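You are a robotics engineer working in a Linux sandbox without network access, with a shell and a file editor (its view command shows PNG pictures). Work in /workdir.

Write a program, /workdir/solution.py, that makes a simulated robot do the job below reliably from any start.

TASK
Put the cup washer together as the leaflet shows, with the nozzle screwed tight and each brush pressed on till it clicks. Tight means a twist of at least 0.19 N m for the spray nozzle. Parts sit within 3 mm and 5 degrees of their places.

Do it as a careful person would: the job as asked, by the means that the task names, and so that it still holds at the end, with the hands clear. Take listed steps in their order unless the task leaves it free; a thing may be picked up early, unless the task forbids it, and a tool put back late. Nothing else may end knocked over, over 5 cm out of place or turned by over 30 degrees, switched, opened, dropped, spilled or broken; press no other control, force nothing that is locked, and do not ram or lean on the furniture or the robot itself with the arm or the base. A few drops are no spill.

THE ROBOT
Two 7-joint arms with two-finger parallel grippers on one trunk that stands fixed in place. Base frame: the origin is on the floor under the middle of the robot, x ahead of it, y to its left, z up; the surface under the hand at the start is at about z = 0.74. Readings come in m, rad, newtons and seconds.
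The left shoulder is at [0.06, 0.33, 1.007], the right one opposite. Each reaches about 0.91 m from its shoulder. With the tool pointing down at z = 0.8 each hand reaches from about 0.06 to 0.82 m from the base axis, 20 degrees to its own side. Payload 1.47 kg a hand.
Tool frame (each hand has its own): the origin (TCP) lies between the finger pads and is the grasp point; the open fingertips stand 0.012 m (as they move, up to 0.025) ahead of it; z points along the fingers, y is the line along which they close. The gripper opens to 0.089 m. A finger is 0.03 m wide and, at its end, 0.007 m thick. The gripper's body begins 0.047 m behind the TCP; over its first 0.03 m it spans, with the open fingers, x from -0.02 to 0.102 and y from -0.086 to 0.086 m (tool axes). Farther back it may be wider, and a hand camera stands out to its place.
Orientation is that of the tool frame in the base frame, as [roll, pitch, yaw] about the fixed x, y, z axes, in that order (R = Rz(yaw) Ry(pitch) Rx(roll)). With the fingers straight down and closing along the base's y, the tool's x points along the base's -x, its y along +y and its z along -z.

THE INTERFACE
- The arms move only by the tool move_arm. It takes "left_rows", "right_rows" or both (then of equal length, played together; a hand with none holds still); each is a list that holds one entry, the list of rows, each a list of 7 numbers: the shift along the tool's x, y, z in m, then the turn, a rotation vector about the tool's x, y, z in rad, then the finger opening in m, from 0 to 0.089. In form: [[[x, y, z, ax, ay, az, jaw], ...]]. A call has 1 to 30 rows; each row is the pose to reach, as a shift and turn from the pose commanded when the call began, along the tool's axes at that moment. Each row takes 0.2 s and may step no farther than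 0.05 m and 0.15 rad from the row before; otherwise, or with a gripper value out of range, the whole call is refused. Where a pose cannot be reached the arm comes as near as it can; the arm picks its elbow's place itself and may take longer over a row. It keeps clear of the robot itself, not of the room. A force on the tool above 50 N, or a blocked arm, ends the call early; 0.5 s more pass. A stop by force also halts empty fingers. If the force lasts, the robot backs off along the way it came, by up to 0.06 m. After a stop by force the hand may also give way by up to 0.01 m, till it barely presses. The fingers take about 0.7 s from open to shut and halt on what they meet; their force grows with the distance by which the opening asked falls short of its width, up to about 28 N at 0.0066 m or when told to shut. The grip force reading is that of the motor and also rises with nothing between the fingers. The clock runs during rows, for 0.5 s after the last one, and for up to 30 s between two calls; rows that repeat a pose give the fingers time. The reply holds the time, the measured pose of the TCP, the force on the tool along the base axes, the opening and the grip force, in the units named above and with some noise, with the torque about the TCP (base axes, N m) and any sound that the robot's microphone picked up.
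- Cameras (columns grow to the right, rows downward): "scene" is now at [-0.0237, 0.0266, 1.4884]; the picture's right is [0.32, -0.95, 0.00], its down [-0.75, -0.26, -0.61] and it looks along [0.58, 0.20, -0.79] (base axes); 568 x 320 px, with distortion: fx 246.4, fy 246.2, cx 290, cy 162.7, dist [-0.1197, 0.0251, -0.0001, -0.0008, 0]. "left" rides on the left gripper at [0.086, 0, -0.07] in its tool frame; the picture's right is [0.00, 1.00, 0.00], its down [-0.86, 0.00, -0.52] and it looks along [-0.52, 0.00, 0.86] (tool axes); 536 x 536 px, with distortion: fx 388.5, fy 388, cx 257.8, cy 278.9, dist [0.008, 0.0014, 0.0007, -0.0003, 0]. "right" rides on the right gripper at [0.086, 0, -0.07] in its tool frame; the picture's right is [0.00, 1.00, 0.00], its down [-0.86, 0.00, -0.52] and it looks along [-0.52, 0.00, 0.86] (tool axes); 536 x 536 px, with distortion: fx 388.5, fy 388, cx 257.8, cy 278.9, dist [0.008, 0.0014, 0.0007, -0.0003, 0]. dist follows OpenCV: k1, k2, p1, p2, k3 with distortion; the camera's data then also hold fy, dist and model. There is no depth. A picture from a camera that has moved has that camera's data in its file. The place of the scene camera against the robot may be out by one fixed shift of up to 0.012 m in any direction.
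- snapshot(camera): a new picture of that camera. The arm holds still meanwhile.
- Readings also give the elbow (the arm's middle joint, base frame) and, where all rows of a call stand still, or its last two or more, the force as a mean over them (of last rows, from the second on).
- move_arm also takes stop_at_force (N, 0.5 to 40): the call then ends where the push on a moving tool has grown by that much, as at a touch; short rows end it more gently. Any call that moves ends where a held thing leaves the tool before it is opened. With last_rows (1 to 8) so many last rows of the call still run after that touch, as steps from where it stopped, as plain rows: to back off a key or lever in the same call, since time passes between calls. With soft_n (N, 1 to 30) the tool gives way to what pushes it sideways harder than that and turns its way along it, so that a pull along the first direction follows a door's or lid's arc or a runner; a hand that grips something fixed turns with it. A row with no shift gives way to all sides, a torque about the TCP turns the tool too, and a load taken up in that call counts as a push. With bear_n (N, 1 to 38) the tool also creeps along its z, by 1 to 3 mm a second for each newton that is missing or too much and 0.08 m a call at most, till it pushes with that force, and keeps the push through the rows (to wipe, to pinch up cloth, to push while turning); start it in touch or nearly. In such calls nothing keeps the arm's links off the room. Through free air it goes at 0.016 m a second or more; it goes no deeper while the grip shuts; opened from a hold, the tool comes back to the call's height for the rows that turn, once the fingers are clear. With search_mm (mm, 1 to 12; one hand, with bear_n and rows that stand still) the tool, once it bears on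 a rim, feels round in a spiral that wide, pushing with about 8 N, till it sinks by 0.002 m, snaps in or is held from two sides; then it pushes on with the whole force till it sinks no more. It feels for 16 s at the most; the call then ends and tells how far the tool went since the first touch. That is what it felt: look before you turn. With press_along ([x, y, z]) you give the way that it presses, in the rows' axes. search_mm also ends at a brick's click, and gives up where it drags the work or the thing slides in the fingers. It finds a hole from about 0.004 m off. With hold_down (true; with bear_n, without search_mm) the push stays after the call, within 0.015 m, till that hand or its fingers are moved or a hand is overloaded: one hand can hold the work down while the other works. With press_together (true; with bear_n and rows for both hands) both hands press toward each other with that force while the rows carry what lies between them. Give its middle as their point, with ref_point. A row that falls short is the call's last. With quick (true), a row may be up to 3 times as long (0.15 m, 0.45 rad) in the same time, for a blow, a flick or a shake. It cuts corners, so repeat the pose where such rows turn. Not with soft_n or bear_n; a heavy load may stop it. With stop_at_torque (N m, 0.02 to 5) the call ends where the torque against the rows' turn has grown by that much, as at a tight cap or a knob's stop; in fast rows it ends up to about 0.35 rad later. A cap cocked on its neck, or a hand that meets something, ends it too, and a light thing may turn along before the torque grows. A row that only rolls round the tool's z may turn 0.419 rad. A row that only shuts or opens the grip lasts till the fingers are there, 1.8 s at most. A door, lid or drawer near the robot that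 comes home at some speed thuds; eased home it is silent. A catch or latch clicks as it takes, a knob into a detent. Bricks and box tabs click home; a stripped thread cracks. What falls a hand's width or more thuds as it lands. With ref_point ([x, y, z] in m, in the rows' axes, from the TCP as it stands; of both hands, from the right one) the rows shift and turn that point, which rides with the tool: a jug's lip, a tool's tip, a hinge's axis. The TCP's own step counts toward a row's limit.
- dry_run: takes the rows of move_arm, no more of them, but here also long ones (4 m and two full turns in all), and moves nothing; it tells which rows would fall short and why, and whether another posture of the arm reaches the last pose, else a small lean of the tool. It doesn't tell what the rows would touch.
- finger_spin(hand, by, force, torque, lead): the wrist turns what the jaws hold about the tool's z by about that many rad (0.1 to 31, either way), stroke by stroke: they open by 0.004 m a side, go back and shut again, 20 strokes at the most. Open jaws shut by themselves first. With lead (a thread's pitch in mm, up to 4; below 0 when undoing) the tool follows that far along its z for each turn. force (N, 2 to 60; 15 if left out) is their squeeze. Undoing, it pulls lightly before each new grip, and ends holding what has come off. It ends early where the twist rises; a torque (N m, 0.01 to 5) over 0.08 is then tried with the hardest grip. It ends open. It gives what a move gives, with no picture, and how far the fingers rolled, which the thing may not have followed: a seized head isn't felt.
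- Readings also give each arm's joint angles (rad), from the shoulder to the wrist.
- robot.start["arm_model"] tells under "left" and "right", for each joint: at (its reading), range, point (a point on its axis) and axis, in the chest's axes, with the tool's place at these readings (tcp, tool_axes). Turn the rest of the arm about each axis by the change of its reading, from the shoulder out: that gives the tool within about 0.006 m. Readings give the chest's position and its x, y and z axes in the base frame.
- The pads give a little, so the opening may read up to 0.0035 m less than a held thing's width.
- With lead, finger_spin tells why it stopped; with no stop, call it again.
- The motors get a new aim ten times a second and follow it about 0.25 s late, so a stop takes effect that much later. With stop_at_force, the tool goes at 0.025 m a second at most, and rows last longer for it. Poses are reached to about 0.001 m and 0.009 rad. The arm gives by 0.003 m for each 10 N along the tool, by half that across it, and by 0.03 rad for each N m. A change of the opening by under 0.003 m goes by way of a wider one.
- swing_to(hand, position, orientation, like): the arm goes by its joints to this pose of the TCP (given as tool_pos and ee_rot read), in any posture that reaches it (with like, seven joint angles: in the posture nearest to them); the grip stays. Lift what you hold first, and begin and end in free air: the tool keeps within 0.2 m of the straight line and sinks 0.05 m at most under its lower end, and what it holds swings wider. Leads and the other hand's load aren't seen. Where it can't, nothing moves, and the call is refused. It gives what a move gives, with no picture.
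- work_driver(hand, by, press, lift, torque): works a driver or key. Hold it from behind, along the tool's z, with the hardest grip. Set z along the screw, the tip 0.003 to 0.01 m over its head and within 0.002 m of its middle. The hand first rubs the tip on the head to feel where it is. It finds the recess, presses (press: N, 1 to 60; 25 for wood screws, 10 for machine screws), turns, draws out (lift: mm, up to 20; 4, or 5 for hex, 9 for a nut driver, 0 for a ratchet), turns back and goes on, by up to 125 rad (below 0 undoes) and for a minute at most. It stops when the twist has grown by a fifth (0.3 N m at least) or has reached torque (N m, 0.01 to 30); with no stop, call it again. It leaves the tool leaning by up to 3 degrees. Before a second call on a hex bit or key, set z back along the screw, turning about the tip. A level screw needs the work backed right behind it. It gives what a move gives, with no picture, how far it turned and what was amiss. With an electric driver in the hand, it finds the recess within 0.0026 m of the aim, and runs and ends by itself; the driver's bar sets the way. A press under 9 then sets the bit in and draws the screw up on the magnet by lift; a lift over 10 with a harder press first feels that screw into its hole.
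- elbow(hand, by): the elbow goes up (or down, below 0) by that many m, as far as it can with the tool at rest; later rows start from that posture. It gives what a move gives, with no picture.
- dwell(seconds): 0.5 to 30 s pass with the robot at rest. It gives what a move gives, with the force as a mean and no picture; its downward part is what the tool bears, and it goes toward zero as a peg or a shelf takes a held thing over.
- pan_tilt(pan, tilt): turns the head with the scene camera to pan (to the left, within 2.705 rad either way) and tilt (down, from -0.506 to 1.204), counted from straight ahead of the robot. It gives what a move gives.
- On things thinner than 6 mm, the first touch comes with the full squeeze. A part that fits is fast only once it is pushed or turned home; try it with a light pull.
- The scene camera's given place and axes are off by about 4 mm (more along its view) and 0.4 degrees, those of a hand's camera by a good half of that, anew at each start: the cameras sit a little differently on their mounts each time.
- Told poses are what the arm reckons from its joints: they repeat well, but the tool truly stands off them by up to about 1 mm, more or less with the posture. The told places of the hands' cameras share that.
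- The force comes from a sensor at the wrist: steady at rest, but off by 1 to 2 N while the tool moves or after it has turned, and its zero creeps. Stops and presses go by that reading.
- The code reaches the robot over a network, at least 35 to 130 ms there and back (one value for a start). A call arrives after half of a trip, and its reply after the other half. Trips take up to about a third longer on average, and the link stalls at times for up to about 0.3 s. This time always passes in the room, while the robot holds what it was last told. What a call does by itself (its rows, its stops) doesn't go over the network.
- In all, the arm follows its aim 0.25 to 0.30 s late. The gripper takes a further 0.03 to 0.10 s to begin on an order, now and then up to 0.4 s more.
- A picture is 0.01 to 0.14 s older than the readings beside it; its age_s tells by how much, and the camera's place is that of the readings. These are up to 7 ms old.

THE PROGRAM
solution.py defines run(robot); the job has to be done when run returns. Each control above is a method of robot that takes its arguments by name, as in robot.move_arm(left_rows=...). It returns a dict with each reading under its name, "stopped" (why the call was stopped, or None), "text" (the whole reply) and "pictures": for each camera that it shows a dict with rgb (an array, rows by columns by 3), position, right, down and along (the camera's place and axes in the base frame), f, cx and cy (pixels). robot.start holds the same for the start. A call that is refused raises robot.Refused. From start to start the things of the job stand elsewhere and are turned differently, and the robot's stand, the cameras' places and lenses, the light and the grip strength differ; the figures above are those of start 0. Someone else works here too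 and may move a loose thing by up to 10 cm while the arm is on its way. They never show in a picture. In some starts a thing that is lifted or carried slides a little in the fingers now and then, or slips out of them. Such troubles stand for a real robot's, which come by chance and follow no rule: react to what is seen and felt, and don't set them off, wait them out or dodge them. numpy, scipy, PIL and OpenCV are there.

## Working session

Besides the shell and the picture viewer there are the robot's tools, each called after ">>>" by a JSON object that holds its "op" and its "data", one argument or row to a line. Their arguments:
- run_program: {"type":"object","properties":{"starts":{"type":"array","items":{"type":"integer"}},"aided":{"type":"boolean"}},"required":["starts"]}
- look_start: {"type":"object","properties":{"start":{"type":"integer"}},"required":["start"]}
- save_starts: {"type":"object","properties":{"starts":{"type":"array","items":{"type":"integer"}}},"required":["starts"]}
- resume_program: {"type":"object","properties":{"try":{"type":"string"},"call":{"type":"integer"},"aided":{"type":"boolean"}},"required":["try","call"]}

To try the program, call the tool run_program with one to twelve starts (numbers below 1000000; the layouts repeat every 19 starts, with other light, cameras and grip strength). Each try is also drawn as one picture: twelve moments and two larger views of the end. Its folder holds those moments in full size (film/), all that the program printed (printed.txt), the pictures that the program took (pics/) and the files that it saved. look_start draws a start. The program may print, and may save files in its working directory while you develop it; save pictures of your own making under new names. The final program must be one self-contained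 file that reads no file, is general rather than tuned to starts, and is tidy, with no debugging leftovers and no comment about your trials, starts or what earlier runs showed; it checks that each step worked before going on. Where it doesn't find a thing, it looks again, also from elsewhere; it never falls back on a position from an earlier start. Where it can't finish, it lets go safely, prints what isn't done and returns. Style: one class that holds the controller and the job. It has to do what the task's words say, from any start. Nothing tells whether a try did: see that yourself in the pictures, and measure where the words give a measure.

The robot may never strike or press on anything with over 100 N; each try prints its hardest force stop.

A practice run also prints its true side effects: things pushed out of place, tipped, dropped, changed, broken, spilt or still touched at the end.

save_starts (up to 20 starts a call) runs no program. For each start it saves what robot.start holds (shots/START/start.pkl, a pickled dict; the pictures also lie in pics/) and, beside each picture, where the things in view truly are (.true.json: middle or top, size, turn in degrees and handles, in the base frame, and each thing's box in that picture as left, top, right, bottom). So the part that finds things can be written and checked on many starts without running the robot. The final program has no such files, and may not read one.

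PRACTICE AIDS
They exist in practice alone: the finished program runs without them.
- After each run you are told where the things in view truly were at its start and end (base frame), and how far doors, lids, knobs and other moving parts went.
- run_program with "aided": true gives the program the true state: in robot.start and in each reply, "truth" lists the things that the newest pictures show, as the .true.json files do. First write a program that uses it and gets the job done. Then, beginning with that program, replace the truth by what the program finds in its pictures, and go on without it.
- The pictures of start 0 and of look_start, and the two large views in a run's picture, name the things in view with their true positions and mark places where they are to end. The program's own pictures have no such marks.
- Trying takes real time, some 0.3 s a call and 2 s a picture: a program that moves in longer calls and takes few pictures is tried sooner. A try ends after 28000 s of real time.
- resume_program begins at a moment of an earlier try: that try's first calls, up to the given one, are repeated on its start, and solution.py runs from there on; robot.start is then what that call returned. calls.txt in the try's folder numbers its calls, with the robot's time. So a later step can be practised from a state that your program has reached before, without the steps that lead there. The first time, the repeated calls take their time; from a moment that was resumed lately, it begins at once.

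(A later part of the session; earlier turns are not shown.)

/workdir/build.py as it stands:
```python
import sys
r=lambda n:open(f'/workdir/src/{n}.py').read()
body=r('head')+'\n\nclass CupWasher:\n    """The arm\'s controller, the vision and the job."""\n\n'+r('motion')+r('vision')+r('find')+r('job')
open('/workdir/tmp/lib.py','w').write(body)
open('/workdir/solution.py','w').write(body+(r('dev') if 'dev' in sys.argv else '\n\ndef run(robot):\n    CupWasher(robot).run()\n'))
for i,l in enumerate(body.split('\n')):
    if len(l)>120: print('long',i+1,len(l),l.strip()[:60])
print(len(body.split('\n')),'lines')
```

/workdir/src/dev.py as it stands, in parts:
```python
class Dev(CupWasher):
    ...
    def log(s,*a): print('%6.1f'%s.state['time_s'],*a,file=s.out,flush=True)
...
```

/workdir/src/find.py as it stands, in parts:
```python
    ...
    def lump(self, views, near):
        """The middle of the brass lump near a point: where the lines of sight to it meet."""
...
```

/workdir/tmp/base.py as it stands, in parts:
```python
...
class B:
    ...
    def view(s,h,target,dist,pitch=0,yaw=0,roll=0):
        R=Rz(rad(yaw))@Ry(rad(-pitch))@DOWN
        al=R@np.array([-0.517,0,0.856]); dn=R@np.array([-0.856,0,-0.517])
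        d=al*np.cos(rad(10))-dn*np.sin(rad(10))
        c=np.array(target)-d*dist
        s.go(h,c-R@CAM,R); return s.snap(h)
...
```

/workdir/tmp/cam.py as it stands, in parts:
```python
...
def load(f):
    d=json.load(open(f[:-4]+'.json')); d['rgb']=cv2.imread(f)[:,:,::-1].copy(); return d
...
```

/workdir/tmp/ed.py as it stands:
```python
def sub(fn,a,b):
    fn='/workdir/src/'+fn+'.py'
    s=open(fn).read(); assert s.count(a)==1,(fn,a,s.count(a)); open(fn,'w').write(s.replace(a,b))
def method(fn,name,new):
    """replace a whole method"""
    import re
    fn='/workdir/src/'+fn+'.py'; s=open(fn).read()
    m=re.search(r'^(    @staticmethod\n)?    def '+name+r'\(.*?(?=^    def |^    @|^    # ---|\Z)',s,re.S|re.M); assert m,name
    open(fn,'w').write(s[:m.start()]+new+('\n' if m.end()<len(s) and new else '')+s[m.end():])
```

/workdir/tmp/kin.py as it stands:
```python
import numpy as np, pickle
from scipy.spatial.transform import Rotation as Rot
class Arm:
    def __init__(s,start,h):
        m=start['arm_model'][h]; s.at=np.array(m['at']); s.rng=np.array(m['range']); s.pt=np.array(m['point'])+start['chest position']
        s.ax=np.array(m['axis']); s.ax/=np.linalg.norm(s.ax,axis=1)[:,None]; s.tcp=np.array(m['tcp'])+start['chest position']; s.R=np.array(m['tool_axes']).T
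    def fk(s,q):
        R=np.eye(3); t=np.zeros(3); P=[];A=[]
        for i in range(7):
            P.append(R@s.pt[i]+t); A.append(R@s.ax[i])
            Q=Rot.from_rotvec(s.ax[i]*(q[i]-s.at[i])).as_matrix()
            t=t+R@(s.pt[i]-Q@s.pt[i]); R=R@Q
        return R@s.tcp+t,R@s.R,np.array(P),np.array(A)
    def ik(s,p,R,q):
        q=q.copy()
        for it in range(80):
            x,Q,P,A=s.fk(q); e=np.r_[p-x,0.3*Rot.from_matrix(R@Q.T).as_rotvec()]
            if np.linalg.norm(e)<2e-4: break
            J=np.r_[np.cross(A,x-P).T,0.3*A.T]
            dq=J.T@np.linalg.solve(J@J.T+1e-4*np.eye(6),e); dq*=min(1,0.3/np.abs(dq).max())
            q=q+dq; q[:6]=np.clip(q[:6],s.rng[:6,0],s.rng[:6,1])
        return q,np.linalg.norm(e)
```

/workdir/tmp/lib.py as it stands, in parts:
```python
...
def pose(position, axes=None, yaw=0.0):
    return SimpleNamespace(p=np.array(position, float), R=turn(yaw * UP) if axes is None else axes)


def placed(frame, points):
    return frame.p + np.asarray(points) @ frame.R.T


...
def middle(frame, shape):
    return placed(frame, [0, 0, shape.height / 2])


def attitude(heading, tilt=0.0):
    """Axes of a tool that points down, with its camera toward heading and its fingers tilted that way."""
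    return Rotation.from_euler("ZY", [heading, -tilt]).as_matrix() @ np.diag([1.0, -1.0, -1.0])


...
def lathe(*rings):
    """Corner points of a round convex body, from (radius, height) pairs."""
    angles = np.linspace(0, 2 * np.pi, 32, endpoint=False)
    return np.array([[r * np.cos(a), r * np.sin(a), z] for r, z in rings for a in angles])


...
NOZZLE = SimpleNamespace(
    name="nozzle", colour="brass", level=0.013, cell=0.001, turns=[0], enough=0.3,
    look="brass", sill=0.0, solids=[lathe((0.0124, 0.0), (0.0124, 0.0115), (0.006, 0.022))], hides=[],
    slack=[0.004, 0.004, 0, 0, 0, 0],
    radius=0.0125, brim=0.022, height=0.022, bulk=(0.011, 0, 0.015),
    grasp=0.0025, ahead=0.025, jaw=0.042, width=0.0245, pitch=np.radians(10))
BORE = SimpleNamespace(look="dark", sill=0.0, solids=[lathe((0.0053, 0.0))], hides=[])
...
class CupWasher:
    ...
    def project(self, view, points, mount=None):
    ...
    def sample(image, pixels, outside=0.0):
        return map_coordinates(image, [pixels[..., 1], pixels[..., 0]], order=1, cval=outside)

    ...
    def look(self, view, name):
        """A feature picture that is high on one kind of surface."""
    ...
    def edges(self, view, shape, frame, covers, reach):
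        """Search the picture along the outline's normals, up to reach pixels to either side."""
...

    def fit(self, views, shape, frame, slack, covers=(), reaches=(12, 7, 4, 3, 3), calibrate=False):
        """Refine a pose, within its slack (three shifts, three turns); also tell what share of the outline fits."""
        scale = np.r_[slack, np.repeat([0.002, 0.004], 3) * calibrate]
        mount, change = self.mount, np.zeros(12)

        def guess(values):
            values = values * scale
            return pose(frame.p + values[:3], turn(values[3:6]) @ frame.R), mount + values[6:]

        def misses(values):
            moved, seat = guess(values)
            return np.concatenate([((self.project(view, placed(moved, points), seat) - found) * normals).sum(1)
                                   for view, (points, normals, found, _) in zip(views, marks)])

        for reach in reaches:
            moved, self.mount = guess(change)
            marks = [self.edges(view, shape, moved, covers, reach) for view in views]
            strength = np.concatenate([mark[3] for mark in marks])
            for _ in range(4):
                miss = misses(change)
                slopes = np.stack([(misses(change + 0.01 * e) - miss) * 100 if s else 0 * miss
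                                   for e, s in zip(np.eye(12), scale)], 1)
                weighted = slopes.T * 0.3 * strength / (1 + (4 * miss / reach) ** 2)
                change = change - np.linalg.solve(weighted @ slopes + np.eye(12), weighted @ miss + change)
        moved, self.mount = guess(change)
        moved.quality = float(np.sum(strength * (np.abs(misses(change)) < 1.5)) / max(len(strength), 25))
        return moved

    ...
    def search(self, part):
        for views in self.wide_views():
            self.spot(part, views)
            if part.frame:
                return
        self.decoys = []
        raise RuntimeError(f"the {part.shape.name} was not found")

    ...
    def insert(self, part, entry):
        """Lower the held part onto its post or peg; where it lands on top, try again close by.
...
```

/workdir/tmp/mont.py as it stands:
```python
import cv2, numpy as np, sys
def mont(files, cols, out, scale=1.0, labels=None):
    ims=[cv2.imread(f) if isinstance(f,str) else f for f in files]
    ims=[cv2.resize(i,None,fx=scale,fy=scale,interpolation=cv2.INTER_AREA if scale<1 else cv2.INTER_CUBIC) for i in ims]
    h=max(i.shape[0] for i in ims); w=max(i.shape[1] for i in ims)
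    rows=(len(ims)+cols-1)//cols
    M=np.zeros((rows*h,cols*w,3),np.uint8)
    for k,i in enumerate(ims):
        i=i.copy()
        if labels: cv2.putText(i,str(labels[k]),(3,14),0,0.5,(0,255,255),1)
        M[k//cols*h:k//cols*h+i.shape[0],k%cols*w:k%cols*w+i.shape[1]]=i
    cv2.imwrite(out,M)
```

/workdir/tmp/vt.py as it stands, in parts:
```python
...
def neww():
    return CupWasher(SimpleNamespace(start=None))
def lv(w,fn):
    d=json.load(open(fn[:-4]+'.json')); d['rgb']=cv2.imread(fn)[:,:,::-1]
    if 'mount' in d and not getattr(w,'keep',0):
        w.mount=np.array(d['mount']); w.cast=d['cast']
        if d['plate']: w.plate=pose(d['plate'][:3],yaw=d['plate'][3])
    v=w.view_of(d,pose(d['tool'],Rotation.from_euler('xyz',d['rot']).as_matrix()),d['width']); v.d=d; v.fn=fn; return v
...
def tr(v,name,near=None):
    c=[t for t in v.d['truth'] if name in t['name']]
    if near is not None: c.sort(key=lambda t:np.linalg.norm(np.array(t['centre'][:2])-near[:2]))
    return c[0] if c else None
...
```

View /workdir/runs/019_start10/film.png

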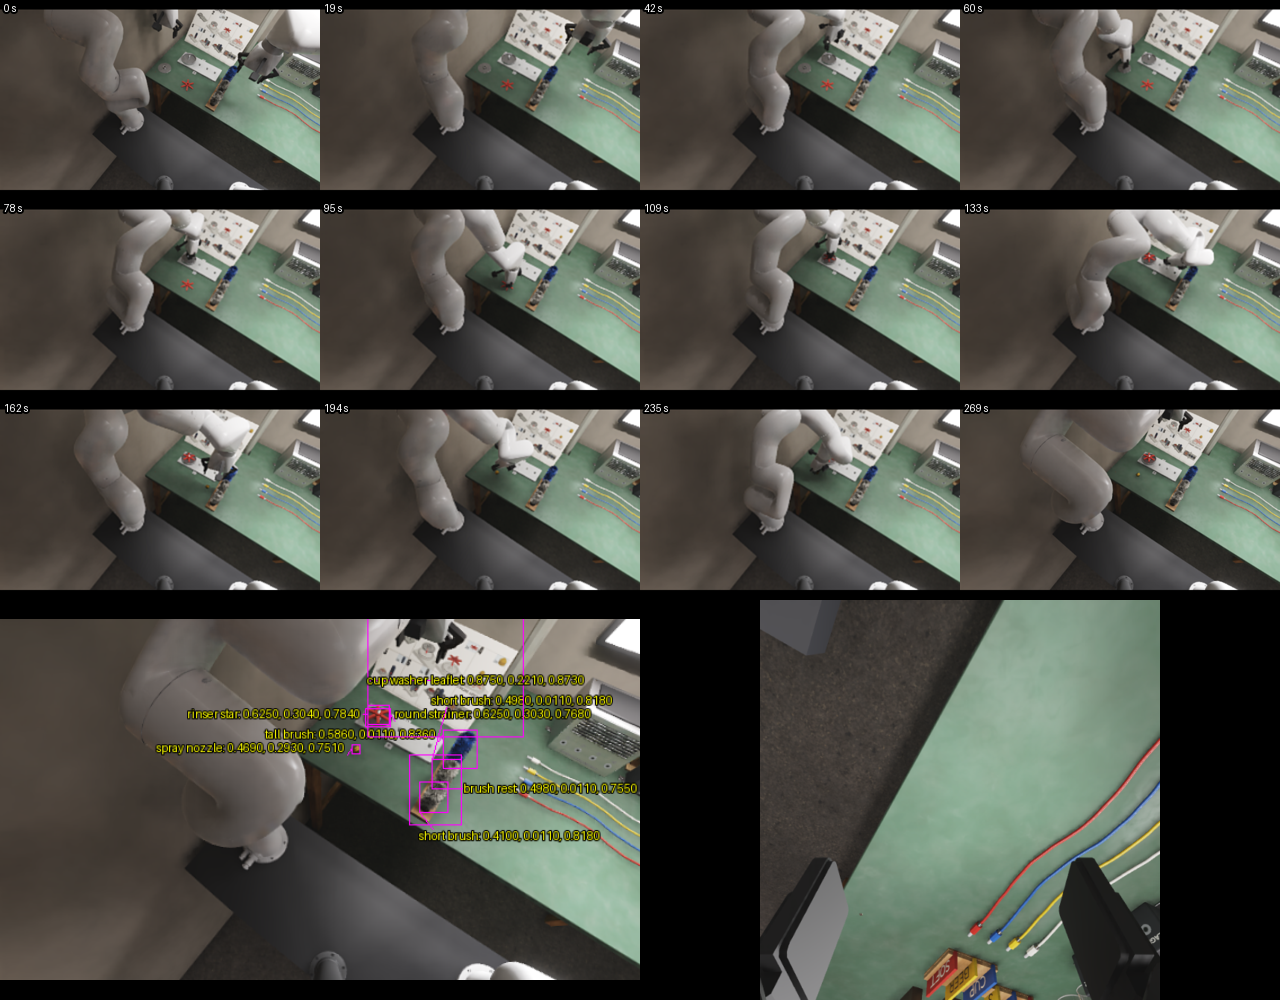

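```bash
cd /workdir && for s in 1 2 4 5 7 8 10 11; do echo "== $s"; awk '/DROP/{f=1} f' runs/019_start$s/log.txt | grep -E "SIZED|grip hd|release|SETBACK|DROP" | cut -c1-215 | head -24; done
```

```text
== 1
 138.3 DROP basin2
 142.0 SETBACK the nozzle slipped out of the fingers
 165.9 SIZED T34 H99 nozzle [0.5317 0.2595 0.7699] yaw 1.4 tilt 33.7 q -1.00 s -1.00 ('err', array([ 0.7, -3.5,  1. ]), 33.0, 23)
 170.9    grip hd 98 tilt 0 gap 0.013 effort 0.0
 185.1    release star [-0.1598 -0.1105  0.0087] T0 tool hd 70 tilt 2 F [0.5, 0.3, 1.4] J [0.414, -0.021, 0.023, 2.731, -0.077, 0.429, 1.733]
 208.8 SIZED T25 H100 nozzle [0.5315 0.2624 0.7683] yaw 1.0 tilt 25.4 q -1.00 s -1.00 ('err', array([ 0.6, -2. ,  0.3]), 34.0, 23)
 214.2    grip hd -80 tilt 15 gap 0.005 effort 1.2
 231.5    release nozzle [-0.1504 -0.0003  0.0115] T0 tool hd 70 tilt -10 F [0.3, 0.0, -0.8] J [-0.087, -0.026, 0.099, 2.73, 0.353, 0.525, 0.92]
 256.8 SIZED T0 H0 nozzle [0.3764 0.3008 0.74  ] yaw 0.0 tilt 0.0 q -1.00 s -1.00 ('err', array([ 0.4, -1.2,  0. ]), -176.0, 0)
 268.8    grip hd -142 tilt 0 gap 0.036 effort 0.0
 288.6    release star [-0.0007 -0.0002  0.0444] T0 tool hd -147 tilt -1 F [-0.8, -0.5, 0.0] J [0.307, 0.236, -0.237, 2.25, 0.04, 0.656, -2.519]
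 298.9    grip hd -150 tilt 0 gap 0.029 effort 0.0
 308.8 SETBACK the nozzle slipped out of the fingers
 333.2 SIZED T0 H0 nozzle [0.3758 0.3094 0.74  ] yaw 0.0 tilt 0.0 q -1.00 s -1.00 ('err', array([ 0.8, -0.6,  0. ]), -161.0, 0)
 343.6    grip hd 128 tilt 0 gap 0.029 effort 0.0
 350.6 SETBACK the nozzle slipped out of the fingers
 373.6 SIZED T0 H0 nozzle [0.3794 0.3111 0.74  ] yaw 0.0 tilt 0.0 q -1.00 s -1.00 ('err', array([ 0.4, -0.9,  0. ]), -160.0, 0)
 384.1    grip hd -135 tilt 0 gap 0.029 effort 0.0
 418.9    release nozzle [-0.0004  0.0004  0.0693] T0 tool hd 94 tilt 0 F [0.4, -0.4, 0.4] J [0.244, 0.197, -0.185, 2.25, 0.056, 0.689, 1.669]
== 2
 161.8 DROP basin
 165.4 SETBACK the nozzle slipped out of the fingers
 190.8 SIZED T124 H113 nozzle [0.5595 0.369  0.7803] yaw -61.0 tilt 55.9 q 1.40 s -1.00 ('err', array([-0.2,  2.4,  0.1]), -152.0, 129)
 197.3    grip hd 53 tilt 0 gap 0.012 effort 0.0
 211.3    release star [-0.16   -0.1107  0.0083] T0 tool hd 70 tilt 0 F [-0.4, 0.2, -0.1] J [0.063, 0.038, 0.038, 2.658, -0.016, 0.443, 1.333]
 235.3 SIZED T123 H117 nozzle [0.5612 0.3695 0.78  ] yaw -57.8 tilt 57.1 q 1.61 s -1.00 ('err', array([0. , 1.8, 0. ]), -154.0, 128)
 248.1    grip hd 117 tilt 15 gap 0.002 effort 3.2
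 261.5    release nozzle [-0.1502  0.0002  0.0127] T88 tool hd 70 tilt 50 F [0.7, 0.4, -0.4] J [0.396, 0.208, -0.148, 2.623, -1.379, 0.85, 2.719]
 285.7 SIZED T85 H71 nozzle [0.4209 0.392  0.7523] yaw 58.7 tilt 84.9 q 0.85 s -1.00 ('err', array([0.6, 0.3, 1.3]), 162.0, 89)
 296.4    grip hd 71 tilt -20 gap 0.030 effort 0.2
 309.8    release nozzle [-0.1493 -0.0003  0.017 ] T35 tool hd 70 tilt 30 F [-0.1, 0.2, 0.1] J [-0.026, 0.087, 0.005, 2.653, -1.22, 0.524, 2.321]
 333.1 SIZED T0 H0 nozzle [0.4237 0.3954 0.74  ] yaw 0.0 tilt 0.0 q -1.00 s -1.00 ('err', array([0.7, 0.4, 0. ]), 161.0, 0)
 339.0    grip hd -128 tilt 0 gap 0.036 effort 0.0
 355.4    release star [-0.0002 -0.      0.0441] T0 tool hd -82 tilt -0 F [0.1, 0.1, 0.3] J [-0.049, 0.384, -0.098, 2.021, 0.047, 0.744, -1.607]
 358.1 SETBACK the star is not seated on the post
 377.0 SIZED T0 H0 nozzle [0.4237 0.3953 0.74  ] yaw 0.0 tilt 0.0 q -1.00 s -1.00 ('err', array([0.7, 0.3, 0. ]), 161.0, 0)
 383.1    grip hd 142 tilt 0 gap 0.012 effort 0.0
 400.1    release star [0.0008 0.0001 0.0429] T0 tool hd 149 tilt -0 F [2.2, -2.5, 1.5] J [-0.145, 0.382, -0.002, 2.019, 0.019, 0.744, 2.438]
 408.7    grip hd 150 tilt 0 gap 0.029 effort 0.0
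 422.8    release nozzle [-0.0006  0.0002  0.0693] T0 tool hd 90 tilt -1 F [0.2, 0.1, 0.1] J [-0.175, 0.347, 0.031, 2.026, 0.002, 0.763, 1.431]
== 4
 134.5 DROP basin2
 138.2 SETBACK the nozzle slipped out of the fingers
 166.1 SIZED T122 H-8 nozzle [0.7412 0.1469 0.7568] yaw 149.0 tilt 58.0 q 1.93 s -1.00 ('err', array([ 1.5, -0.4, -1.1]), 150.0, 127)
 174.7    grip hd -8 tilt 30 gap 0.002 effort 3.9
 189.5    release nozzle [-0.1501  0.0007  0.0131] T88 tool hd 70 tilt 65 F [0.4, 0.2, -0.7] J [0.805, 0.627, -0.279, 2.119, -1.091, 1.124, 2.649]
 215.4 SIZED T84 H71 nozzle [0.5213 0.2906 0.7523] yaw 52.4 tilt 83.9 q 0.78 s -1.00 ('err', array([-0.2, -0. ,  1.5]), 158.0, 89)
 226.5    grip hd 71 tilt -20 gap 0.030 effort 0.1
 240.5    release nozzle [-0.1505 -0.0004  0.0183] T20 tool hd 70 tilt 44 F [0.0, -0.4, 0.3] J [0.984, 0.51, -0.639, 2.257, -0.801, 0.677, 2.313]
 266.0 SIZED T0 H0 nozzle [0.5232 0.2978 0.74  ] yaw 0.0 tilt 0.0 q -1.00 s -1.00 ('err', array([ 0.2, -0.2,  0. ]), 89.0, 0)
 276.6    grip hd -142 tilt 0 gap 0.029 effort 0.0
 296.0    release nozzle [ 0.0007 -0.0003  0.0691] T0 tool hd 87 tilt -0 F [0.1, 0.1, 0.1] J [0.435, 0.705, -0.508, 1.545, 0.393, 0.993, 1.337]
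== 5
 128.7 DROP right
 133.1 SETBACK the nozzle slipped out of the fingers
 162.1 SIZED T79 H-40 nozzle [0.483  0.073  0.7643] yaw -20.1 tilt 79.4 q 0.93 s -1.00 ('err', array([ 2.3, -7. , 14.3]), 143.0, 89)
 171.6    grip hd -40 tilt 30 gap 0.010 effort 2.1
 176.9 SETBACK the fingers did not close properly on the nozzle
 203.1 SIZED T126 H-10 nozzle [0.4881 0.0555 0.7578] yaw 178.8 tilt 53.7 q 0.63 s -1.00 ('err', array([  9.8, -13.1,  -0.7]), 130.0, 89)
 212.8    grip hd -40 tilt 30 gap 0.003 effort 7.4
 224.3 SETBACK the nozzle slipped out of the fingers
 250.0 SIZED T126 H111 nozzle [0.4519 0.1771 0.7578] yaw -60.2 tilt 53.8 q 1.14 s -1.00 ('err', array([-1.4,  0.4,  0.3]), -165.0, 128)
 263.1    grip hd 111 tilt -30 gap 0.019 effort 1.5
 277.8    release nozzle [-0.1499 -0.      0.0246] T35 tool hd 70 tilt 61 F [-0.1, -0.6, -0.7] J [0.291, 0.463, 0.367, 2.398, -1.225, 1.318, 2.878]
 301.0 SIZED T0 H0 nozzle [0.4212 0.2895 0.74  ] yaw 0.0 tilt 0.0 q -1.00 s -1.00 ('err', array([ 0.2, -0.5,  0. ]), 171.0, 0)
 311.4    grip hd -142 tilt 0 gap 0.029 effort 0.0
 332.5    release nozzle [-0.      0.0004  0.0691] T0 tool hd 87 tilt 0 F [-0.2, 0.8, 0.4] J [0.525, 0.386, -0.499, 2.028, 0.255, 0.789, 1.4]
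== 7
 130.8 DROP basin
 134.4 SETBACK the nozzle slipped out of the fingers
 159.6 SIZED T95 H165 nozzle [0.599  0.3528 0.7763] yaw -6.9 tilt 85.3 q 0.80 s -1.00 ('err', array([-0.6,  0.7,  0.4]), -119.0, 90)
 168.1    grip hd 0 tilt 0 gap 0.012 effort 0.0
 182.6    release star [-0.1605 -0.1099  0.0096] T3 tool hd 70 tilt -1 F [0.2, -0.4, -0.4] J [0.586, 0.188, -0.37, 2.459, 0.159, 0.506, 1.302]
 209.1 SIZED T85 H151 nozzle [0.597  0.3501 0.7754] yaw 145.4 tilt 85.4 q 0.89 s -1.00 ('err', array([-1.5,  0.5,  1.2]), -120.0, 90)
 223.9    grip hd 151 tilt -20 gap 0.001 effort 1.8
 239.0    release nozzle [-0.1501 -0.      0.0177] T35 tool hd 70 tilt 31 F [0.1, -0.3, 0.3] J [0.138, 0.204, 0.023, 2.485, -1.051, 0.62, 2.306]
 261.3 SIZED T0 H0 nozzle [0.4716 0.3462 0.74  ] yaw 0.0 tilt 0.0 q -1.00 s -1.00 ('err', array([-0.4,  1.2,  0. ]), 93.0, 0)
 274.7    grip hd -135 tilt 0 gap 0.037 effort 0.0
 292.1    release star [ 0.0002 -0.0001  0.0443] T0 tool hd -144 tilt -2 F [0.2, 0.2, 0.4] J [-0.065, 0.492, 0.033, 1.848, -0.054, 0.784, -2.513]
 300.9    grip hd -142 tilt 0 gap 0.029 effort 0.0
 320.6    release nozzle [ 0.0005 -0.0009  0.0693] T0 tool hd 88 tilt 0 F [-0.1, -0.8, 0.6] J [0.319, 0.517, -0.408, 1.812, 0.257, 0.866, 1.325]
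== 8
 194.9 DROP basin2
 198.8 SETBACK the nozzle slipped out of the fingers
 226.4 SIZED T136 H0 nozzle [0.6461 0.3791 0.7831] yaw 146.4 tilt 43.6 q 1.43 s -1.00 ('err', array([1.7, 0.1, 0.1]), 33.0, 142)
 234.3    grip hd -45 tilt 0 gap 0.012 effort 0.0
 249.9    release star [-0.1597 -0.11    0.0087] T1 tool hd 70 tilt -1 F [0.2, -0.1, 0.0] J [0.534, 0.188, -0.433, 2.475, 0.185, 0.504, 1.166]
 277.0 SIZED T130 H16 nozzle [0.6418 0.3751 0.7817] yaw -150.0 tilt 50.2 q 1.34 s -1.00 ('err', array([0.9, 1.4, 0.7]), 32.0, 128)
 286.4    grip hd 16 tilt -20 gap 0.003 effort 3.1
 301.4    release nozzle [-0.1496 -0.0002  0.0145] T88 tool hd 70 tilt 22 F [0.1, 0.0, 0.2] J [0.417, 0.182, -0.483, 2.531, -0.763, 0.394, 1.868]
 328.1 SIZED T71 H-19 nozzle [0.4683 0.3996 0.7517] yaw -10.0 tilt 70.6 q 0.63 s -1.00 ('err', array([ 4.1, -7.8,  3.3]), 162.0, 89)
 335.9    grip hd -19 tilt -10 gap 0.030 effort 0.1
 351.3    release nozzle [-0.1496 -0.0004  0.0184] T35 tool hd 70 tilt 26 F [0.3, 0.0, 0.2] J [0.119, 0.192, -0.176, 2.505, -0.984, 0.456, 2.073]
 375.2 SIZED T101 H156 nozzle [0.4853 0.396  0.7544] yaw -37.3 tilt 79.0 q 0.88 s -1.00 ('err', array([ 0.5, -0.6,  0.3]), -109.0, 89)
 388.6    grip hd 156 tilt -30 gap 0.030 effort 0.7
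 400.7 SETBACK the nozzle slipped out of the fingers
 431.6 SIZED T103 H-85 nozzle [0.481  0.467  0.7618] yaw 86.4 tilt 76.7 q 0.71 s -1.00 ('err', array([2.8, 2.3, 7.2]), -172.0, 89)
 437.0    grip hd -85 tilt -30 gap 0.028 effort 0.8
 443.9 SETBACK the nozzle slipped out of the fingers
 466.7 SIZED T105 H-85 nozzle [0.483  0.4671 0.7549] yaw 85.2 tilt 75.1 q 0.70 s -1.00 ('err', array([2.8, 2.5, 0.1]), -172.0, 89)
 479.1    grip hd -85 tilt -30 gap 0.022 effort 0.9
 496.6    release nozzle [-1.503e-01  1.000e-04  2.440e-02] T35 tool hd 70 tilt 40 F [-0.6, -0.4, 1.1] J [0.234, 0.237, -0.131, 2.496, -1.299, 0.674, 2.489]
 521.1 SIZED T0 H0 nozzle [0.4711 0.3977 0.74  ] yaw 0.0 tilt 0.0 q -1.00 s -1.00 ('err', array([0.1, 0.7, 0. ]), 44.0, 0)
 527.4    grip hd -128 tilt 0 gap 0.036 effort 0.0
 546.0    release star [0.0002 0.0004 0.0446] T0 tool hd -138 tilt -1 F [-0.2, 0.4, 0.4] J [-0.052, 0.515, -0.077, 1.813, 0.016, 0.801, -2.534]
 549.0 SETBACK the star is not seated on the post
== 10
 133.3 DROP deck
 136.9 SETBACK the nozzle slipped out of the fingers
 163.7 SIZED T135 H-1 nozzle [0.4931 0.0896 0.7598] yaw -179.8 tilt 45.2 q 0.79 s -1.00 ('err', array([-0.1, -2.5,  0. ]), -173.0, 89)
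 175.7    grip hd 29 tilt -20 gap 0.015 effort 4.1
 189.7    release nozzle [-0.1494 -0.      0.0131] T88 tool hd 70 tilt 31 F [-0.2, -0.1, -0.2] J [0.588, 0.251, -0.305, 2.438, -0.866, 0.625, 2.272]
 214.1 SIZED T103 H170 nozzle [0.4897 0.3056 0.7547] yaw 4.6 tilt 76.7 q 0.90 s -1.00 ('err', array([ 0.2, -1.6,  0.2]), -112.0, 89)
 222.2    grip hd -10 tilt 30 gap 0.030 effort 2.0
 237.0    release nozzle [-0.1498  0.0002  0.0143] T88 tool hd 70 tilt 15 F [0.2, -0.2, 0.8] J [-0.192, 0.625, 0.581, 1.96, 2.295, -0.826, -0.969]
 243.8 SETBACK the arm fell short on its way (stopped in row 4 (left hand): the arm was blocked (forearm on something outside); the commanded pose is now the measured one)
 246.2 SETBACK the arm fell short on its way (stopped in row 2 (left hand): the arm was blocked (forearm on something outside); the commanded pose is now the measured one)
 248.8 SETBACK the arm fell short on its way (stopped in row 3 (left hand): the arm was blocked (forearm on something outside); the commanded pose is now the measured one)
 251.3 SETBACK the arm fell short on its way (stopped in row 3 (left hand): the arm was blocked (forearm on something outside); the commanded pose is now the measured one)
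 252.7 SETBACK the arm fell short on its way (stopped in row 3 (left hand): the arm was blocked (forearm on something outside); the commanded pose is now the measured one)
 254.9 SETBACK the arm fell short on its way (stopped in row 2 (left hand): the arm was blocked (forearm on something outside); the commanded pose is now the measured one)
 256.6 SETBACK the arm fell short on its way (stopped in row 3 (left hand): the arm was blocked (forearm on something outside); the commanded pose is now the measured one)
 259.0 SETBACK the arm fell short on its way (stopped in row 2 (left hand): the arm was blocked (forearm on something outside); the commanded pose is now the measured one)
 260.5 SETBACK the arm fell short on its way (stopped in row 3 (left hand): the arm was blocked (forearm on something outside); the commanded pose is now the measured one)
== 11
 133.3 DROP deck
 137.2 SETBACK the nozzle slipped out of the fingers
 162.5 SIZED T0 H0 nozzle [0.7699 0.1864 0.74  ] yaw 0.0 tilt 0.0 q -1.00 s -1.00 ('err', array([-1.1, -0.6,  0. ]), -128.0, 0)
 177.4    grip hd 0 tilt 20 gap 0.017 effort 0.0
 194.2    release nozzle [ 0.0006 -0.0002  0.069 ] T0 tool hd 90 tilt 20 F [0.1, 0.0, 0.1] J [0.534, 0.754, -0.586, 1.536, 0.049, 0.976, 1.62]
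```

```bash
cd /workdir/tmp && cat > t31.py <<'E'
from vt import *
from kin import Arm
st=pickle.load(open(glob.glob('/workdir/shots/*/start.pkl')[0],'rb'))
A=Arm(st,'left')
print(A.rng.T)
q=np.array([0,0.4,0,2.05,0,0.68,0])
p,R,P,Ax=A.fk(q); np.set_printoptions(precision=3)
print(p,R); print(np.c_[P,Ax])
for x in (0.3,0.35,0.4,0.45,0.5,0.55,0.6,0.7):
  out=[]
  for z in (0.77,0.85,0.95):
    qq,e=A.ik(np.array([x,0.33,z]),attitude(0),q); out.append(np.round(qq[[1,3,5]],2))
  print(x,*out)
E
python t31.py
```

```text
[[-3.05 -2.02 -3.05 -0.05 -3.05 -1.66 -3.05]
 [ 3.05  2.06  3.05  3.16  3.05  3.11  3.05]]
[0.58  0.33  0.796] [[ 1.     0.     0.012]
 [ 0.    -1.     0.   ]
 [ 0.012 -0.    -1.   ]]
[[ 0.06   0.33   1.007  0.     0.    -1.   ]
 [ 0.06   0.33   1.007 -0.     1.     0.   ]
 [ 0.174  0.33   1.277 -0.389 -0.    -0.921]
 [ 0.223  0.33   1.256 -0.     1.     0.   ]
 [ 0.501  0.33   1.042 -0.638 -0.     0.77 ]
 [ 0.501  0.33   1.042  0.     1.     0.   ]
 [ 0.578  0.33   0.946 -0.012 -0.     1.   ]]
0.3 [-0.32  3.06  0.4 ] [-0.68  2.98  0.84] [-0.85  2.76  1.22]
0.35 [-0.14  2.89  0.39] [-0.44  2.83  0.75] [-0.62  2.64  1.12]
0.4 [0.01 2.72 0.41] [-0.24  2.67  0.72] [-0.43  2.5   1.06]
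0.45 [0.14 2.54 0.46] [-0.08  2.5   0.72] [-0.25  2.35  1.04]
0.5 [0.26 2.36 0.52] [0.07 2.32 0.75] [-0.08  2.18  1.04]
0.55 [0.39 2.17 0.59] [0.22 2.13 0.79] [0.08 1.99 1.07]
0.6 [0.51 1.95 0.67] [0.37 1.92 0.86] [0.25 1.78 1.11]
0.7 [0.81 1.44 0.89] [0.69 1.39 1.05] [0.62 1.22 1.3 ]
```

```bash
cd /workdir/tmp && cat t21.py | head -50; cat > t32.py <<'E'
from vt import *
import re
def cases():
    out=[]
    for r in sorted(glob.glob('/workdir/runs/019_*')+glob.glob('/workdir/runs/02*')):
        pics=[]
        for l in open(r+'/log.txt'):
            m=re.search(r'pic (\d+) (\w+)',l)
            if m: pics.append('%s/d%03d_%s.png'%(r,int(m[1]),m[2]))
            if 'SIZED' in l: out.append((pics[-4:],l.strip()))
    return out
if __name__=='__main__':
    w=neww(); rows=[]
    for fs,l in cases():
        V=[lv(w,f) for f in fs]; t=tr(V[-1],'nozzle')
        if t and t['tilt']==89:
            ims=[]
            for v in V:
                o=np.round(w.project(v,np.array(t['centre'])))-45
                im=np.uint8(255*(v.rgb[:,:,::-1]/255)**0.7)
                ims.append(cv2.warpAffine(np.ascontiguousarray(im),np.array([[2,0,-o[0]*2],[0,2,-o[1]*2]],float),(180,180),flags=cv2.INTER_CUBIC))
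            im=np.hstack(ims); cv2.putText(im,fs[0].split('/')[3][4:]+' '+l[:22],(2,12),0,0.45,(255,255,255)); rows.append(im); print(t)
    if len(rows)%2: rows.append(0*rows[0])
    cv2.imwrite('a.png',np.vstack([np.hstack(rows[i:i+2]) for i in range(0,len(rows),2)]))
E
python t32.py
```

```text
import sys,time; sys.path.insert(0,'tmp')
from vt import *
w=neww()
G=lambda r,ks:[glob.glob(f'runs/{r}/d%03d*.png'%k)[0] for k in ks]
sets=[]
for r in sorted(glob.glob('runs/017*')):
    for k in range(5):
        fs=sorted(glob.glob(f'{r}/d*_F{k}_look_at.png'))
        if len(fs)==4 and not ('start3' in r and k>2): sets.append(fs[1:])
sets+=[G('014_start6',(33,34,40)),G('014_start2',(27,32,33)),sorted(glob.glob('runs/016_start15/d*T000_look_at.png')),sorted(glob.glob('runs/016_start8/d*T000_look_at.png'))]
for fs in sets:
    V=[lv(w,f) for f in fs]; t=tr(V[0],'nozzle'); c=np.array(t['centre']); t0=time.time()
    f=w.any_way_up(V,c+[0.004,-0.003,-0.004])
    print(fs[0][9:22].ljust(14),'%3d'%t['tilt'],f and (np.round((middle(f,NOZZLE)-c)*1000),'T%.0f H%.0f q%.2f'%(np.degrees(np.arccos(f.R[2,2])),np.degrees(np.arctan2(f.R[1,2],f.R[0,2])),getattr(f,'quality',9))),'%.1fs'%(time.time()-t0))
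{'name': 'spray nozzle', 'centre': [0.501, 0.092, 0.752], 'size': [0.025, 0.024, 0.022], 'yaw': -173.0, 'tilt': 89, 'foot_top_z': [0.735, 0.77]}
{'name': 'spray nozzle', 'centre': [0.479, 0.309, 0.752], 'size': [0.025, 0.024, 0.022], 'yaw': -112.0, 'tilt': 89, 'foot_top_z': [0.736, 0.768]}
{'name': 'spray nozzle', 'centre': [0.424, 0.402, 0.752], 'size': [0.025, 0.024, 0.022], 'yaw': 162.0, 'tilt': 89, 'foot_top_z': [0.74, 0.765]}
{'name': 'spray nozzle', 'centre': [0.525, 0.301, 0.752], 'size': [0.025, 0.024, 0.022], 'yaw': 158.0, 'tilt': 89, 'foot_top_z': [0.736, 0.768]}
{'name': 'spray nozzle', 'centre': [0.489, 0.073, 0.752], 'size': [0.025, 0.024, 0.022], 'yaw': 143.0, 'tilt': 89, 'foot_top_z': [0.735, 0.77]}
{'name': 'spray nozzle', 'centre': [0.487, 0.067, 0.752], 'size': [0.025, 0.024, 0.022], 'yaw': 130.0, 'tilt': 89, 'foot_top_z': [0.735, 0.77]}
{'name': 'spray nozzle', 'centre': [0.474, 0.404, 0.752], 'size': [0.025, 0.024, 0.022], 'yaw': 162.0, 'tilt': 89, 'foot_top_z': [0.736, 0.768]}
{'name': 'spray nozzle', 'centre': [0.475, 0.401, 0.752], 'size': [0.025, 0.024, 0.022], 'yaw': -109.0, 'tilt': 89, 'foot_top_z': [0.735, 0.77]}
{'name': 'spray nozzle', 'centre': [0.479, 0.454, 0.752], 'size': [0.025, 0.024, 0.022], 'yaw': -172.0, 'tilt': 89, 'foot_top_z': [0.736, 0.768]}
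{'name': 'spray nozzle', 'centre': [0.481, 0.454, 0.752], 'size': [0.025, 0.024, 0.022], 'yaw': -172.0, 'tilt': 89, 'foot_top_z': [0.736, 0.768]}
```

View /workdir/tmp/a.png

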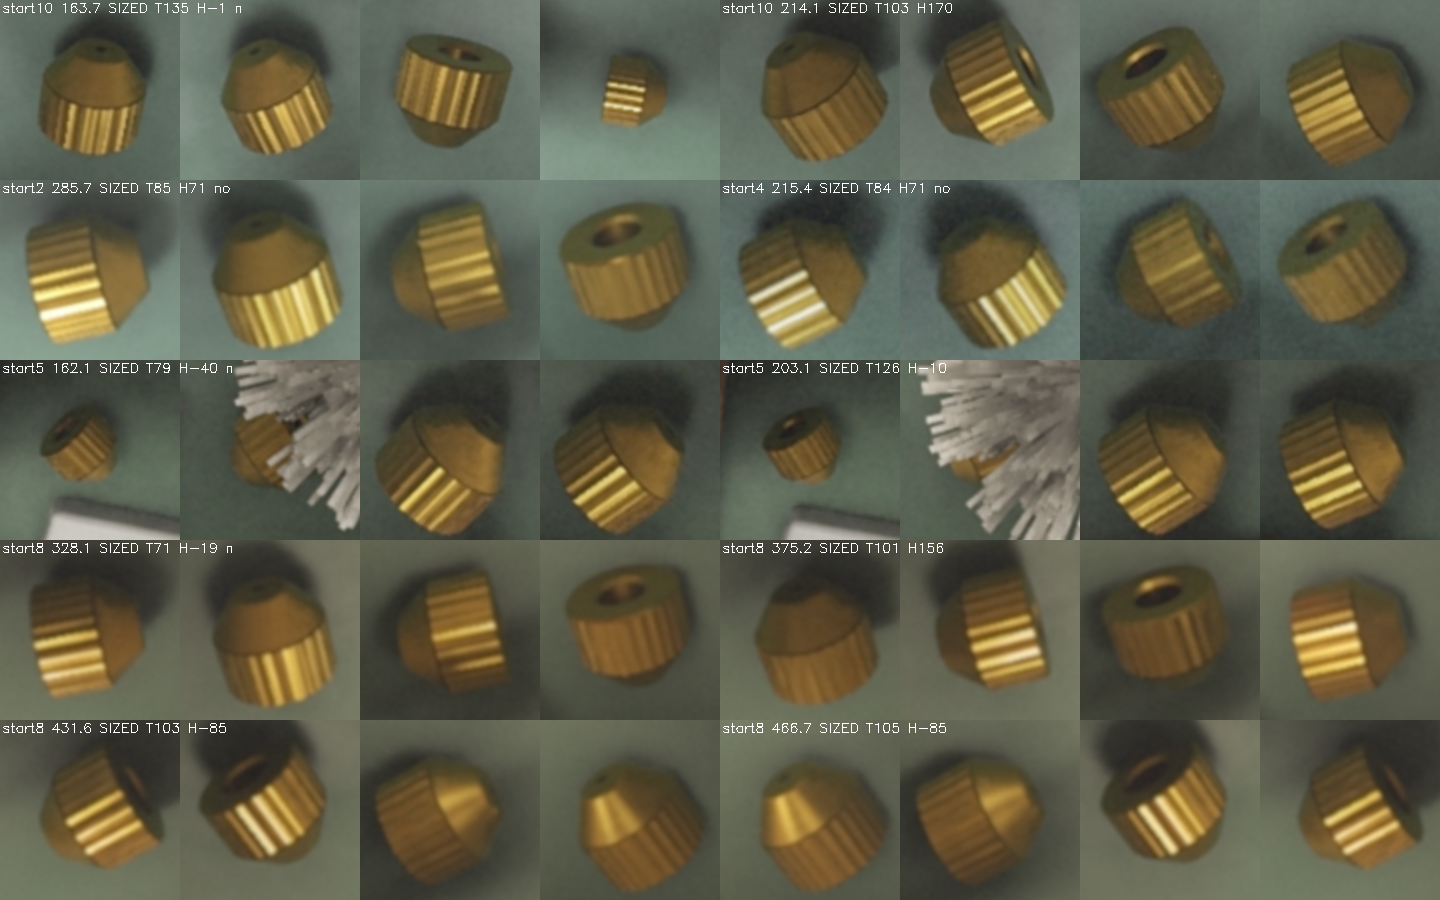

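```bash
cd /workdir && python - <<'E'
import sys; sys.path.insert(0,'tmp')
from ed import *
sub('vision','''    def fit(self, views, shape, frame, slack, covers=(), reaches=(12, 7, 4, 3, 3), calibrate=False):
        """Refine a pose, within its slack (three shifts, three turns); also tell what share of the outline fits."""
''','''    def fit(self, views, shape, frame, slack, covers=(), reaches=(12, 7, 4, 3, 3), calibrate=False, extra=()):
        """Refine a pose, within its slack (three shifts, three turns); also tell what share of the outline fits.

        Pairs of a view and a further shape in the same frame may be given as extra.
        """
        sights = [(view, shape) for view in views] + list(extra)
''')
sub('vision','for view, (points, normals, found, _) in zip(views, marks)])','for (view, _), (points, normals, found, _) in zip(sights, marks)])')
sub('vision','marks = [self.edges(view, shape, moved, covers, reach) for view in views]','marks = [self.edges(*sight, moved, covers, reach) for sight in sights]')
E
python build.py dev; cd tmp; cat > t33.py <<'E'
from vt import *
from t32 import cases
import time
from multiprocessing import Pool
G=lambda r,ks:[glob.glob(f'/workdir/runs/{r}/d%03d*.png'%k)[0] for k in ks]
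sets=[c[0] for c in cases()]
for r in sorted(glob.glob('/workdir/runs/017*')):
    for k in range(5):
        fs=sorted(glob.glob(f'{r}/d*_F{k}_look_at.png'))
        if len(fs)==4 and not ('start3' in r and k>2): sets.append(fs[1:])
sets+=[G('014_start6',(33,34,40)),G('014_start2',(27,32,33)),sorted(glob.glob('/workdir/runs/016_start15/d*T000_look_at.png')),sorted(glob.glob('/workdir/runs/016_start8/d*T000_look_at.png'))]
def grooves(w,views,f):
    al=ac=0
    ring=lathe((0.0124,0.003),(0.0124,0.006),(0.0124,0.009))
    for v in views:
        P=placed(f,ring); n=(ring*[1,1,0])@f.R.T/0.0124; s=v.place-f.p; s/=np.linalg.norm(s)
        k=n@s>0.5
        if k.any():
            P=P[k]; t=np.cross(f.R[:,2],n[k]); L=w.look(v,'dark')
            d=lambda e:np.sum(np.minimum(np.abs(w.sample(L,w.project(v,P+0.0005*e))-w.sample(L,w.project(v,P-0.0005*e))),0.2))
            al+=d(f.R[:,2]); ac+=d(t)
    return (ac-al)/(ac+al+0.5)
def fits(w,views,centre):
    out=[]
    for heading, tilt in [(0, 180), *product(range(0, 360, 30), (90, 128))]:
        axes = Rotation.from_euler("ZY", [heading, tilt], degrees=True).as_matrix()
        start = pose(centre - 0.009 * axes[:, 2], axes)
        facing = [view for view in views if (start.p - view.place) @ axes[:, 2] > 0.25 * np.linalg.norm(start.p - view.place)]
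        f=w.fit(views,NOZZLE,start,[0.004]*3+[0.1]*3,reaches=(10,6,4,3),extra=[(v,BORE) for v in facing])
        f.g=grooves(w,views,f)
        f.b=w.fit(facing,BORE,f,[0]*6,reaches=(3,)).quality if facing else 0
        out.append(f)
    return out
def one(fs):
    w=neww(); V=[lv(w,f) for f in fs]; t=tr(V[-1],'nozzle') or tr(V[0],'nozzle'); c=np.array(t['centre'])
    if t['tilt']<50: return None
    t0=time.time(); centre=w.lump(V,c+[0.004,-0.003,-0.004]); F=fits(w,V,centre)
    return fs,t,F,centre,time.time()-t0
if __name__=='__main__':
    R=[r for r in Pool(8).map(one,sets) if r]; pickle.dump(R,open('r33.pkl','wb'))
    for fs,t,F,centre,dt in R:
        c=np.array(t['centre']); D=lambda f:'%s T%.0f H%.0f q%.2f g%.2f b%.2f'%(np.round((middle(f,NOZZLE)-c)*1000).astype(int),np.degrees(np.arccos(f.R[2,2])),np.degrees(np.arctan2(f.R[1,2],f.R[0,2])),f.quality,f.g,f.b)
        F.sort(key=lambda f:-f.quality); alt=[f for f in F if f.R[:,2]@F[0].R[:,2]<0.9][0]
        print(fs[0].split('/')[3].ljust(12),fs[0].split('/')[4][:4],'%3d'%t['tilt'],D(F[0]),'|',D(alt),'%.0fs'%dt)
E
nproc; python t33.py
```

```text
1219 lines
2
019_start10  d024  89 [0 2 2] T87 H97 q0.80 g0.58 b0.72 | [0 0 0] T149 H108 q0.60 g0.14 b0.29 13s
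019_start10  d029  89 [-1  2  1] T87 H161 q0.69 g0.64 b1.00 | [4 3 2] T119 H51 q0.48 g-0.12 b0.23 13s
019_start2   d029 129 [0 2 0] T133 H110 q0.54 g0.38 b0.81 | [0 1 2] T111 H93 q0.41 g-0.02 b0.22 13s
019_start2   d034 128 [0 1 1] T130 H118 q0.66 g0.52 b0.93 | [1 1 2] T108 H94 q0.47 g-0.11 b0.22 12s
019_start2   d039  89 [1 1 1] T87 H70 q0.79 g0.68 b0.93 | [-3 -2  0] T137 H-177 q0.46 g-0.11 b0.19 12s
019_start4   d027 127 [1 0 0] T130 H-9 q0.75 g0.59 b0.85 | [-3 -2  2] T86 H-116 q0.50 g0.01 b0.09 13s
019_start4   d032  89 [0 0 2] T88 H73 q0.67 g0.58 b0.55 | [-1 -6 -1] T140 H-83 q0.48 g-0.09 b0.14 13s
019_start5   d023  89 [ 1 -3  1] T139 H2 q0.48 g0.10 b0.21 | [-1 -3  2] T105 H47 q0.46 g0.51 b0.31 13s
019_start5   d028  89 [ 1 -5 -2] T94 H33 q0.37 g0.34 b0.39 | [ 2 -9 -9] T134 H3 q0.34 g-0.00 b0.30 13s
019_start5   d033 128 [0 0 0] T131 H108 q0.59 g0.50 b0.73 | [-1 -5  1] T75 H-145 q0.46 g-0.09 b0.34 13s
019_start7   d025  90 [-1  1  1] T92 H148 q0.56 g0.54 b0.41 | [ 1 -3  0] T139 H-90 q0.42 g-0.04 b0.14 13s
019_start7   d030  90 [-1  1  1] T88 H148 q0.73 g0.55 b1.00 | [0 2 0] T119 H129 q0.46 g0.07 b0.35 12s
019_start8   d029 142 [ 1 -1  1] T141 H-14 q0.51 g0.32 b0.75 | [-2 -2  3] T88 H-114 q0.47 g0.01 b0.41 13s
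019_start8   d034 128 [1 1 1] T130 H13 q0.66 g0.70 b0.82 | [-3 -2  0] T151 H-90 q0.45 g-0.02 b0.22 13s
019_start8   d039  89 [0 1 2] T88 H66 q0.66 g0.72 b0.87 | [-4 -3  3] T98 H-178 q0.46 g-0.11 b0.24 12s
019_start8   d044  89 [-1  1  2] T87 H159 q0.69 g0.67 b1.00 | [ 1  2 -1] T132 H126 q0.44 g-0.04 b0.24 13s
019_start8   d049  89 [1 1 2] T101 H-88 q0.57 g0.56 b0.17 | [0 1 0] T131 H-114 q0.45 g0.12 b0.12 12s
019_start8   d054  89 [0 1 1] T100 H-89 q0.56 g0.59 b0.22 | [-1  1  0] T128 H-112 q0.44 g0.13 b0.09 12s
017_start1   d026 180 [ 1 -1 -1] T177 H27 q0.75 g0.15 b0.90 | [-2  1  4] T147 H153 q0.62 g-0.18 b0.29 10s
017_start12  d023 128 [1 0 0] T129 H-12 q0.71 g0.69 b0.99 | [-4  2  2] T73 H115 q0.45 g-0.02 b0.00 9s
017_start12  d028 128 [ 1 -1  1] T127 H-9 q0.72 g0.61 b0.98 | [ 0 -1  3] T91 H-3 q0.41 g-0.07 b0.00 9s
017_start12  d033 128 [1 0 0] T128 H77 q0.72 g0.60 b0.64 | [-1 -5 -1] T135 H-109 q0.47 g0.13 b0.17 9s
017_start12  d038  89 [ 1 -1  1] T90 H-34 q0.60 g0.56 b0.65 | [-1  4 -1] T137 H81 q0.50 g-0.17 b0.14 8s
017_start17  d024 128 [0 0 1] T127 H-59 q0.65 g0.63 b0.72 | [-3  1  2] T89 H-177 q0.47 g-0.07 b0.12 9s
017_start17  d029 128 [0 0 1] T129 H-67 q0.69 g0.62 b0.84 | [1 1 2] T106 H-48 q0.48 g-0.07 b0.12 8s
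017_start17  d034  89 [0 1 1] T88 H111 q0.77 g0.70 b1.00 | [ 0 -1 -2] T169 H104 q0.53 g-0.03 b0.30 9s
017_start17  d039  89 [0 1 2] T88 H69 q0.78 g0.71 b1.00 | [-3  1 -2] T133 H118 q0.52 g-0.00 b0.16 7s
017_start18  d025 128 [-1  1  0] T131 H113 q0.76 g0.54 b0.94 | [ 1 -3 -2] T172 H-75 q0.47 g-0.08 b0.13 9s
017_start18  d030  89 [0 1 2] T87 H90 q0.73 g0.68 b0.90 | [ 0 -2 -1] T142 H65 q0.45 g0.03 b0.02 7s
014_start6   d033 180 [-1 -2  2] T165 H-100 q0.78 g0.00 b1.00 | [ 0  1 11] T98 H62 q0.52 g-0.11 b0.00 5s
014_start2   d027 180 [1 1 0] T175 H51 q0.67 g0.00 b0.58 | [-1  0  1] T158 H-161 q0.57 g-0.37 b0.46 2s
```

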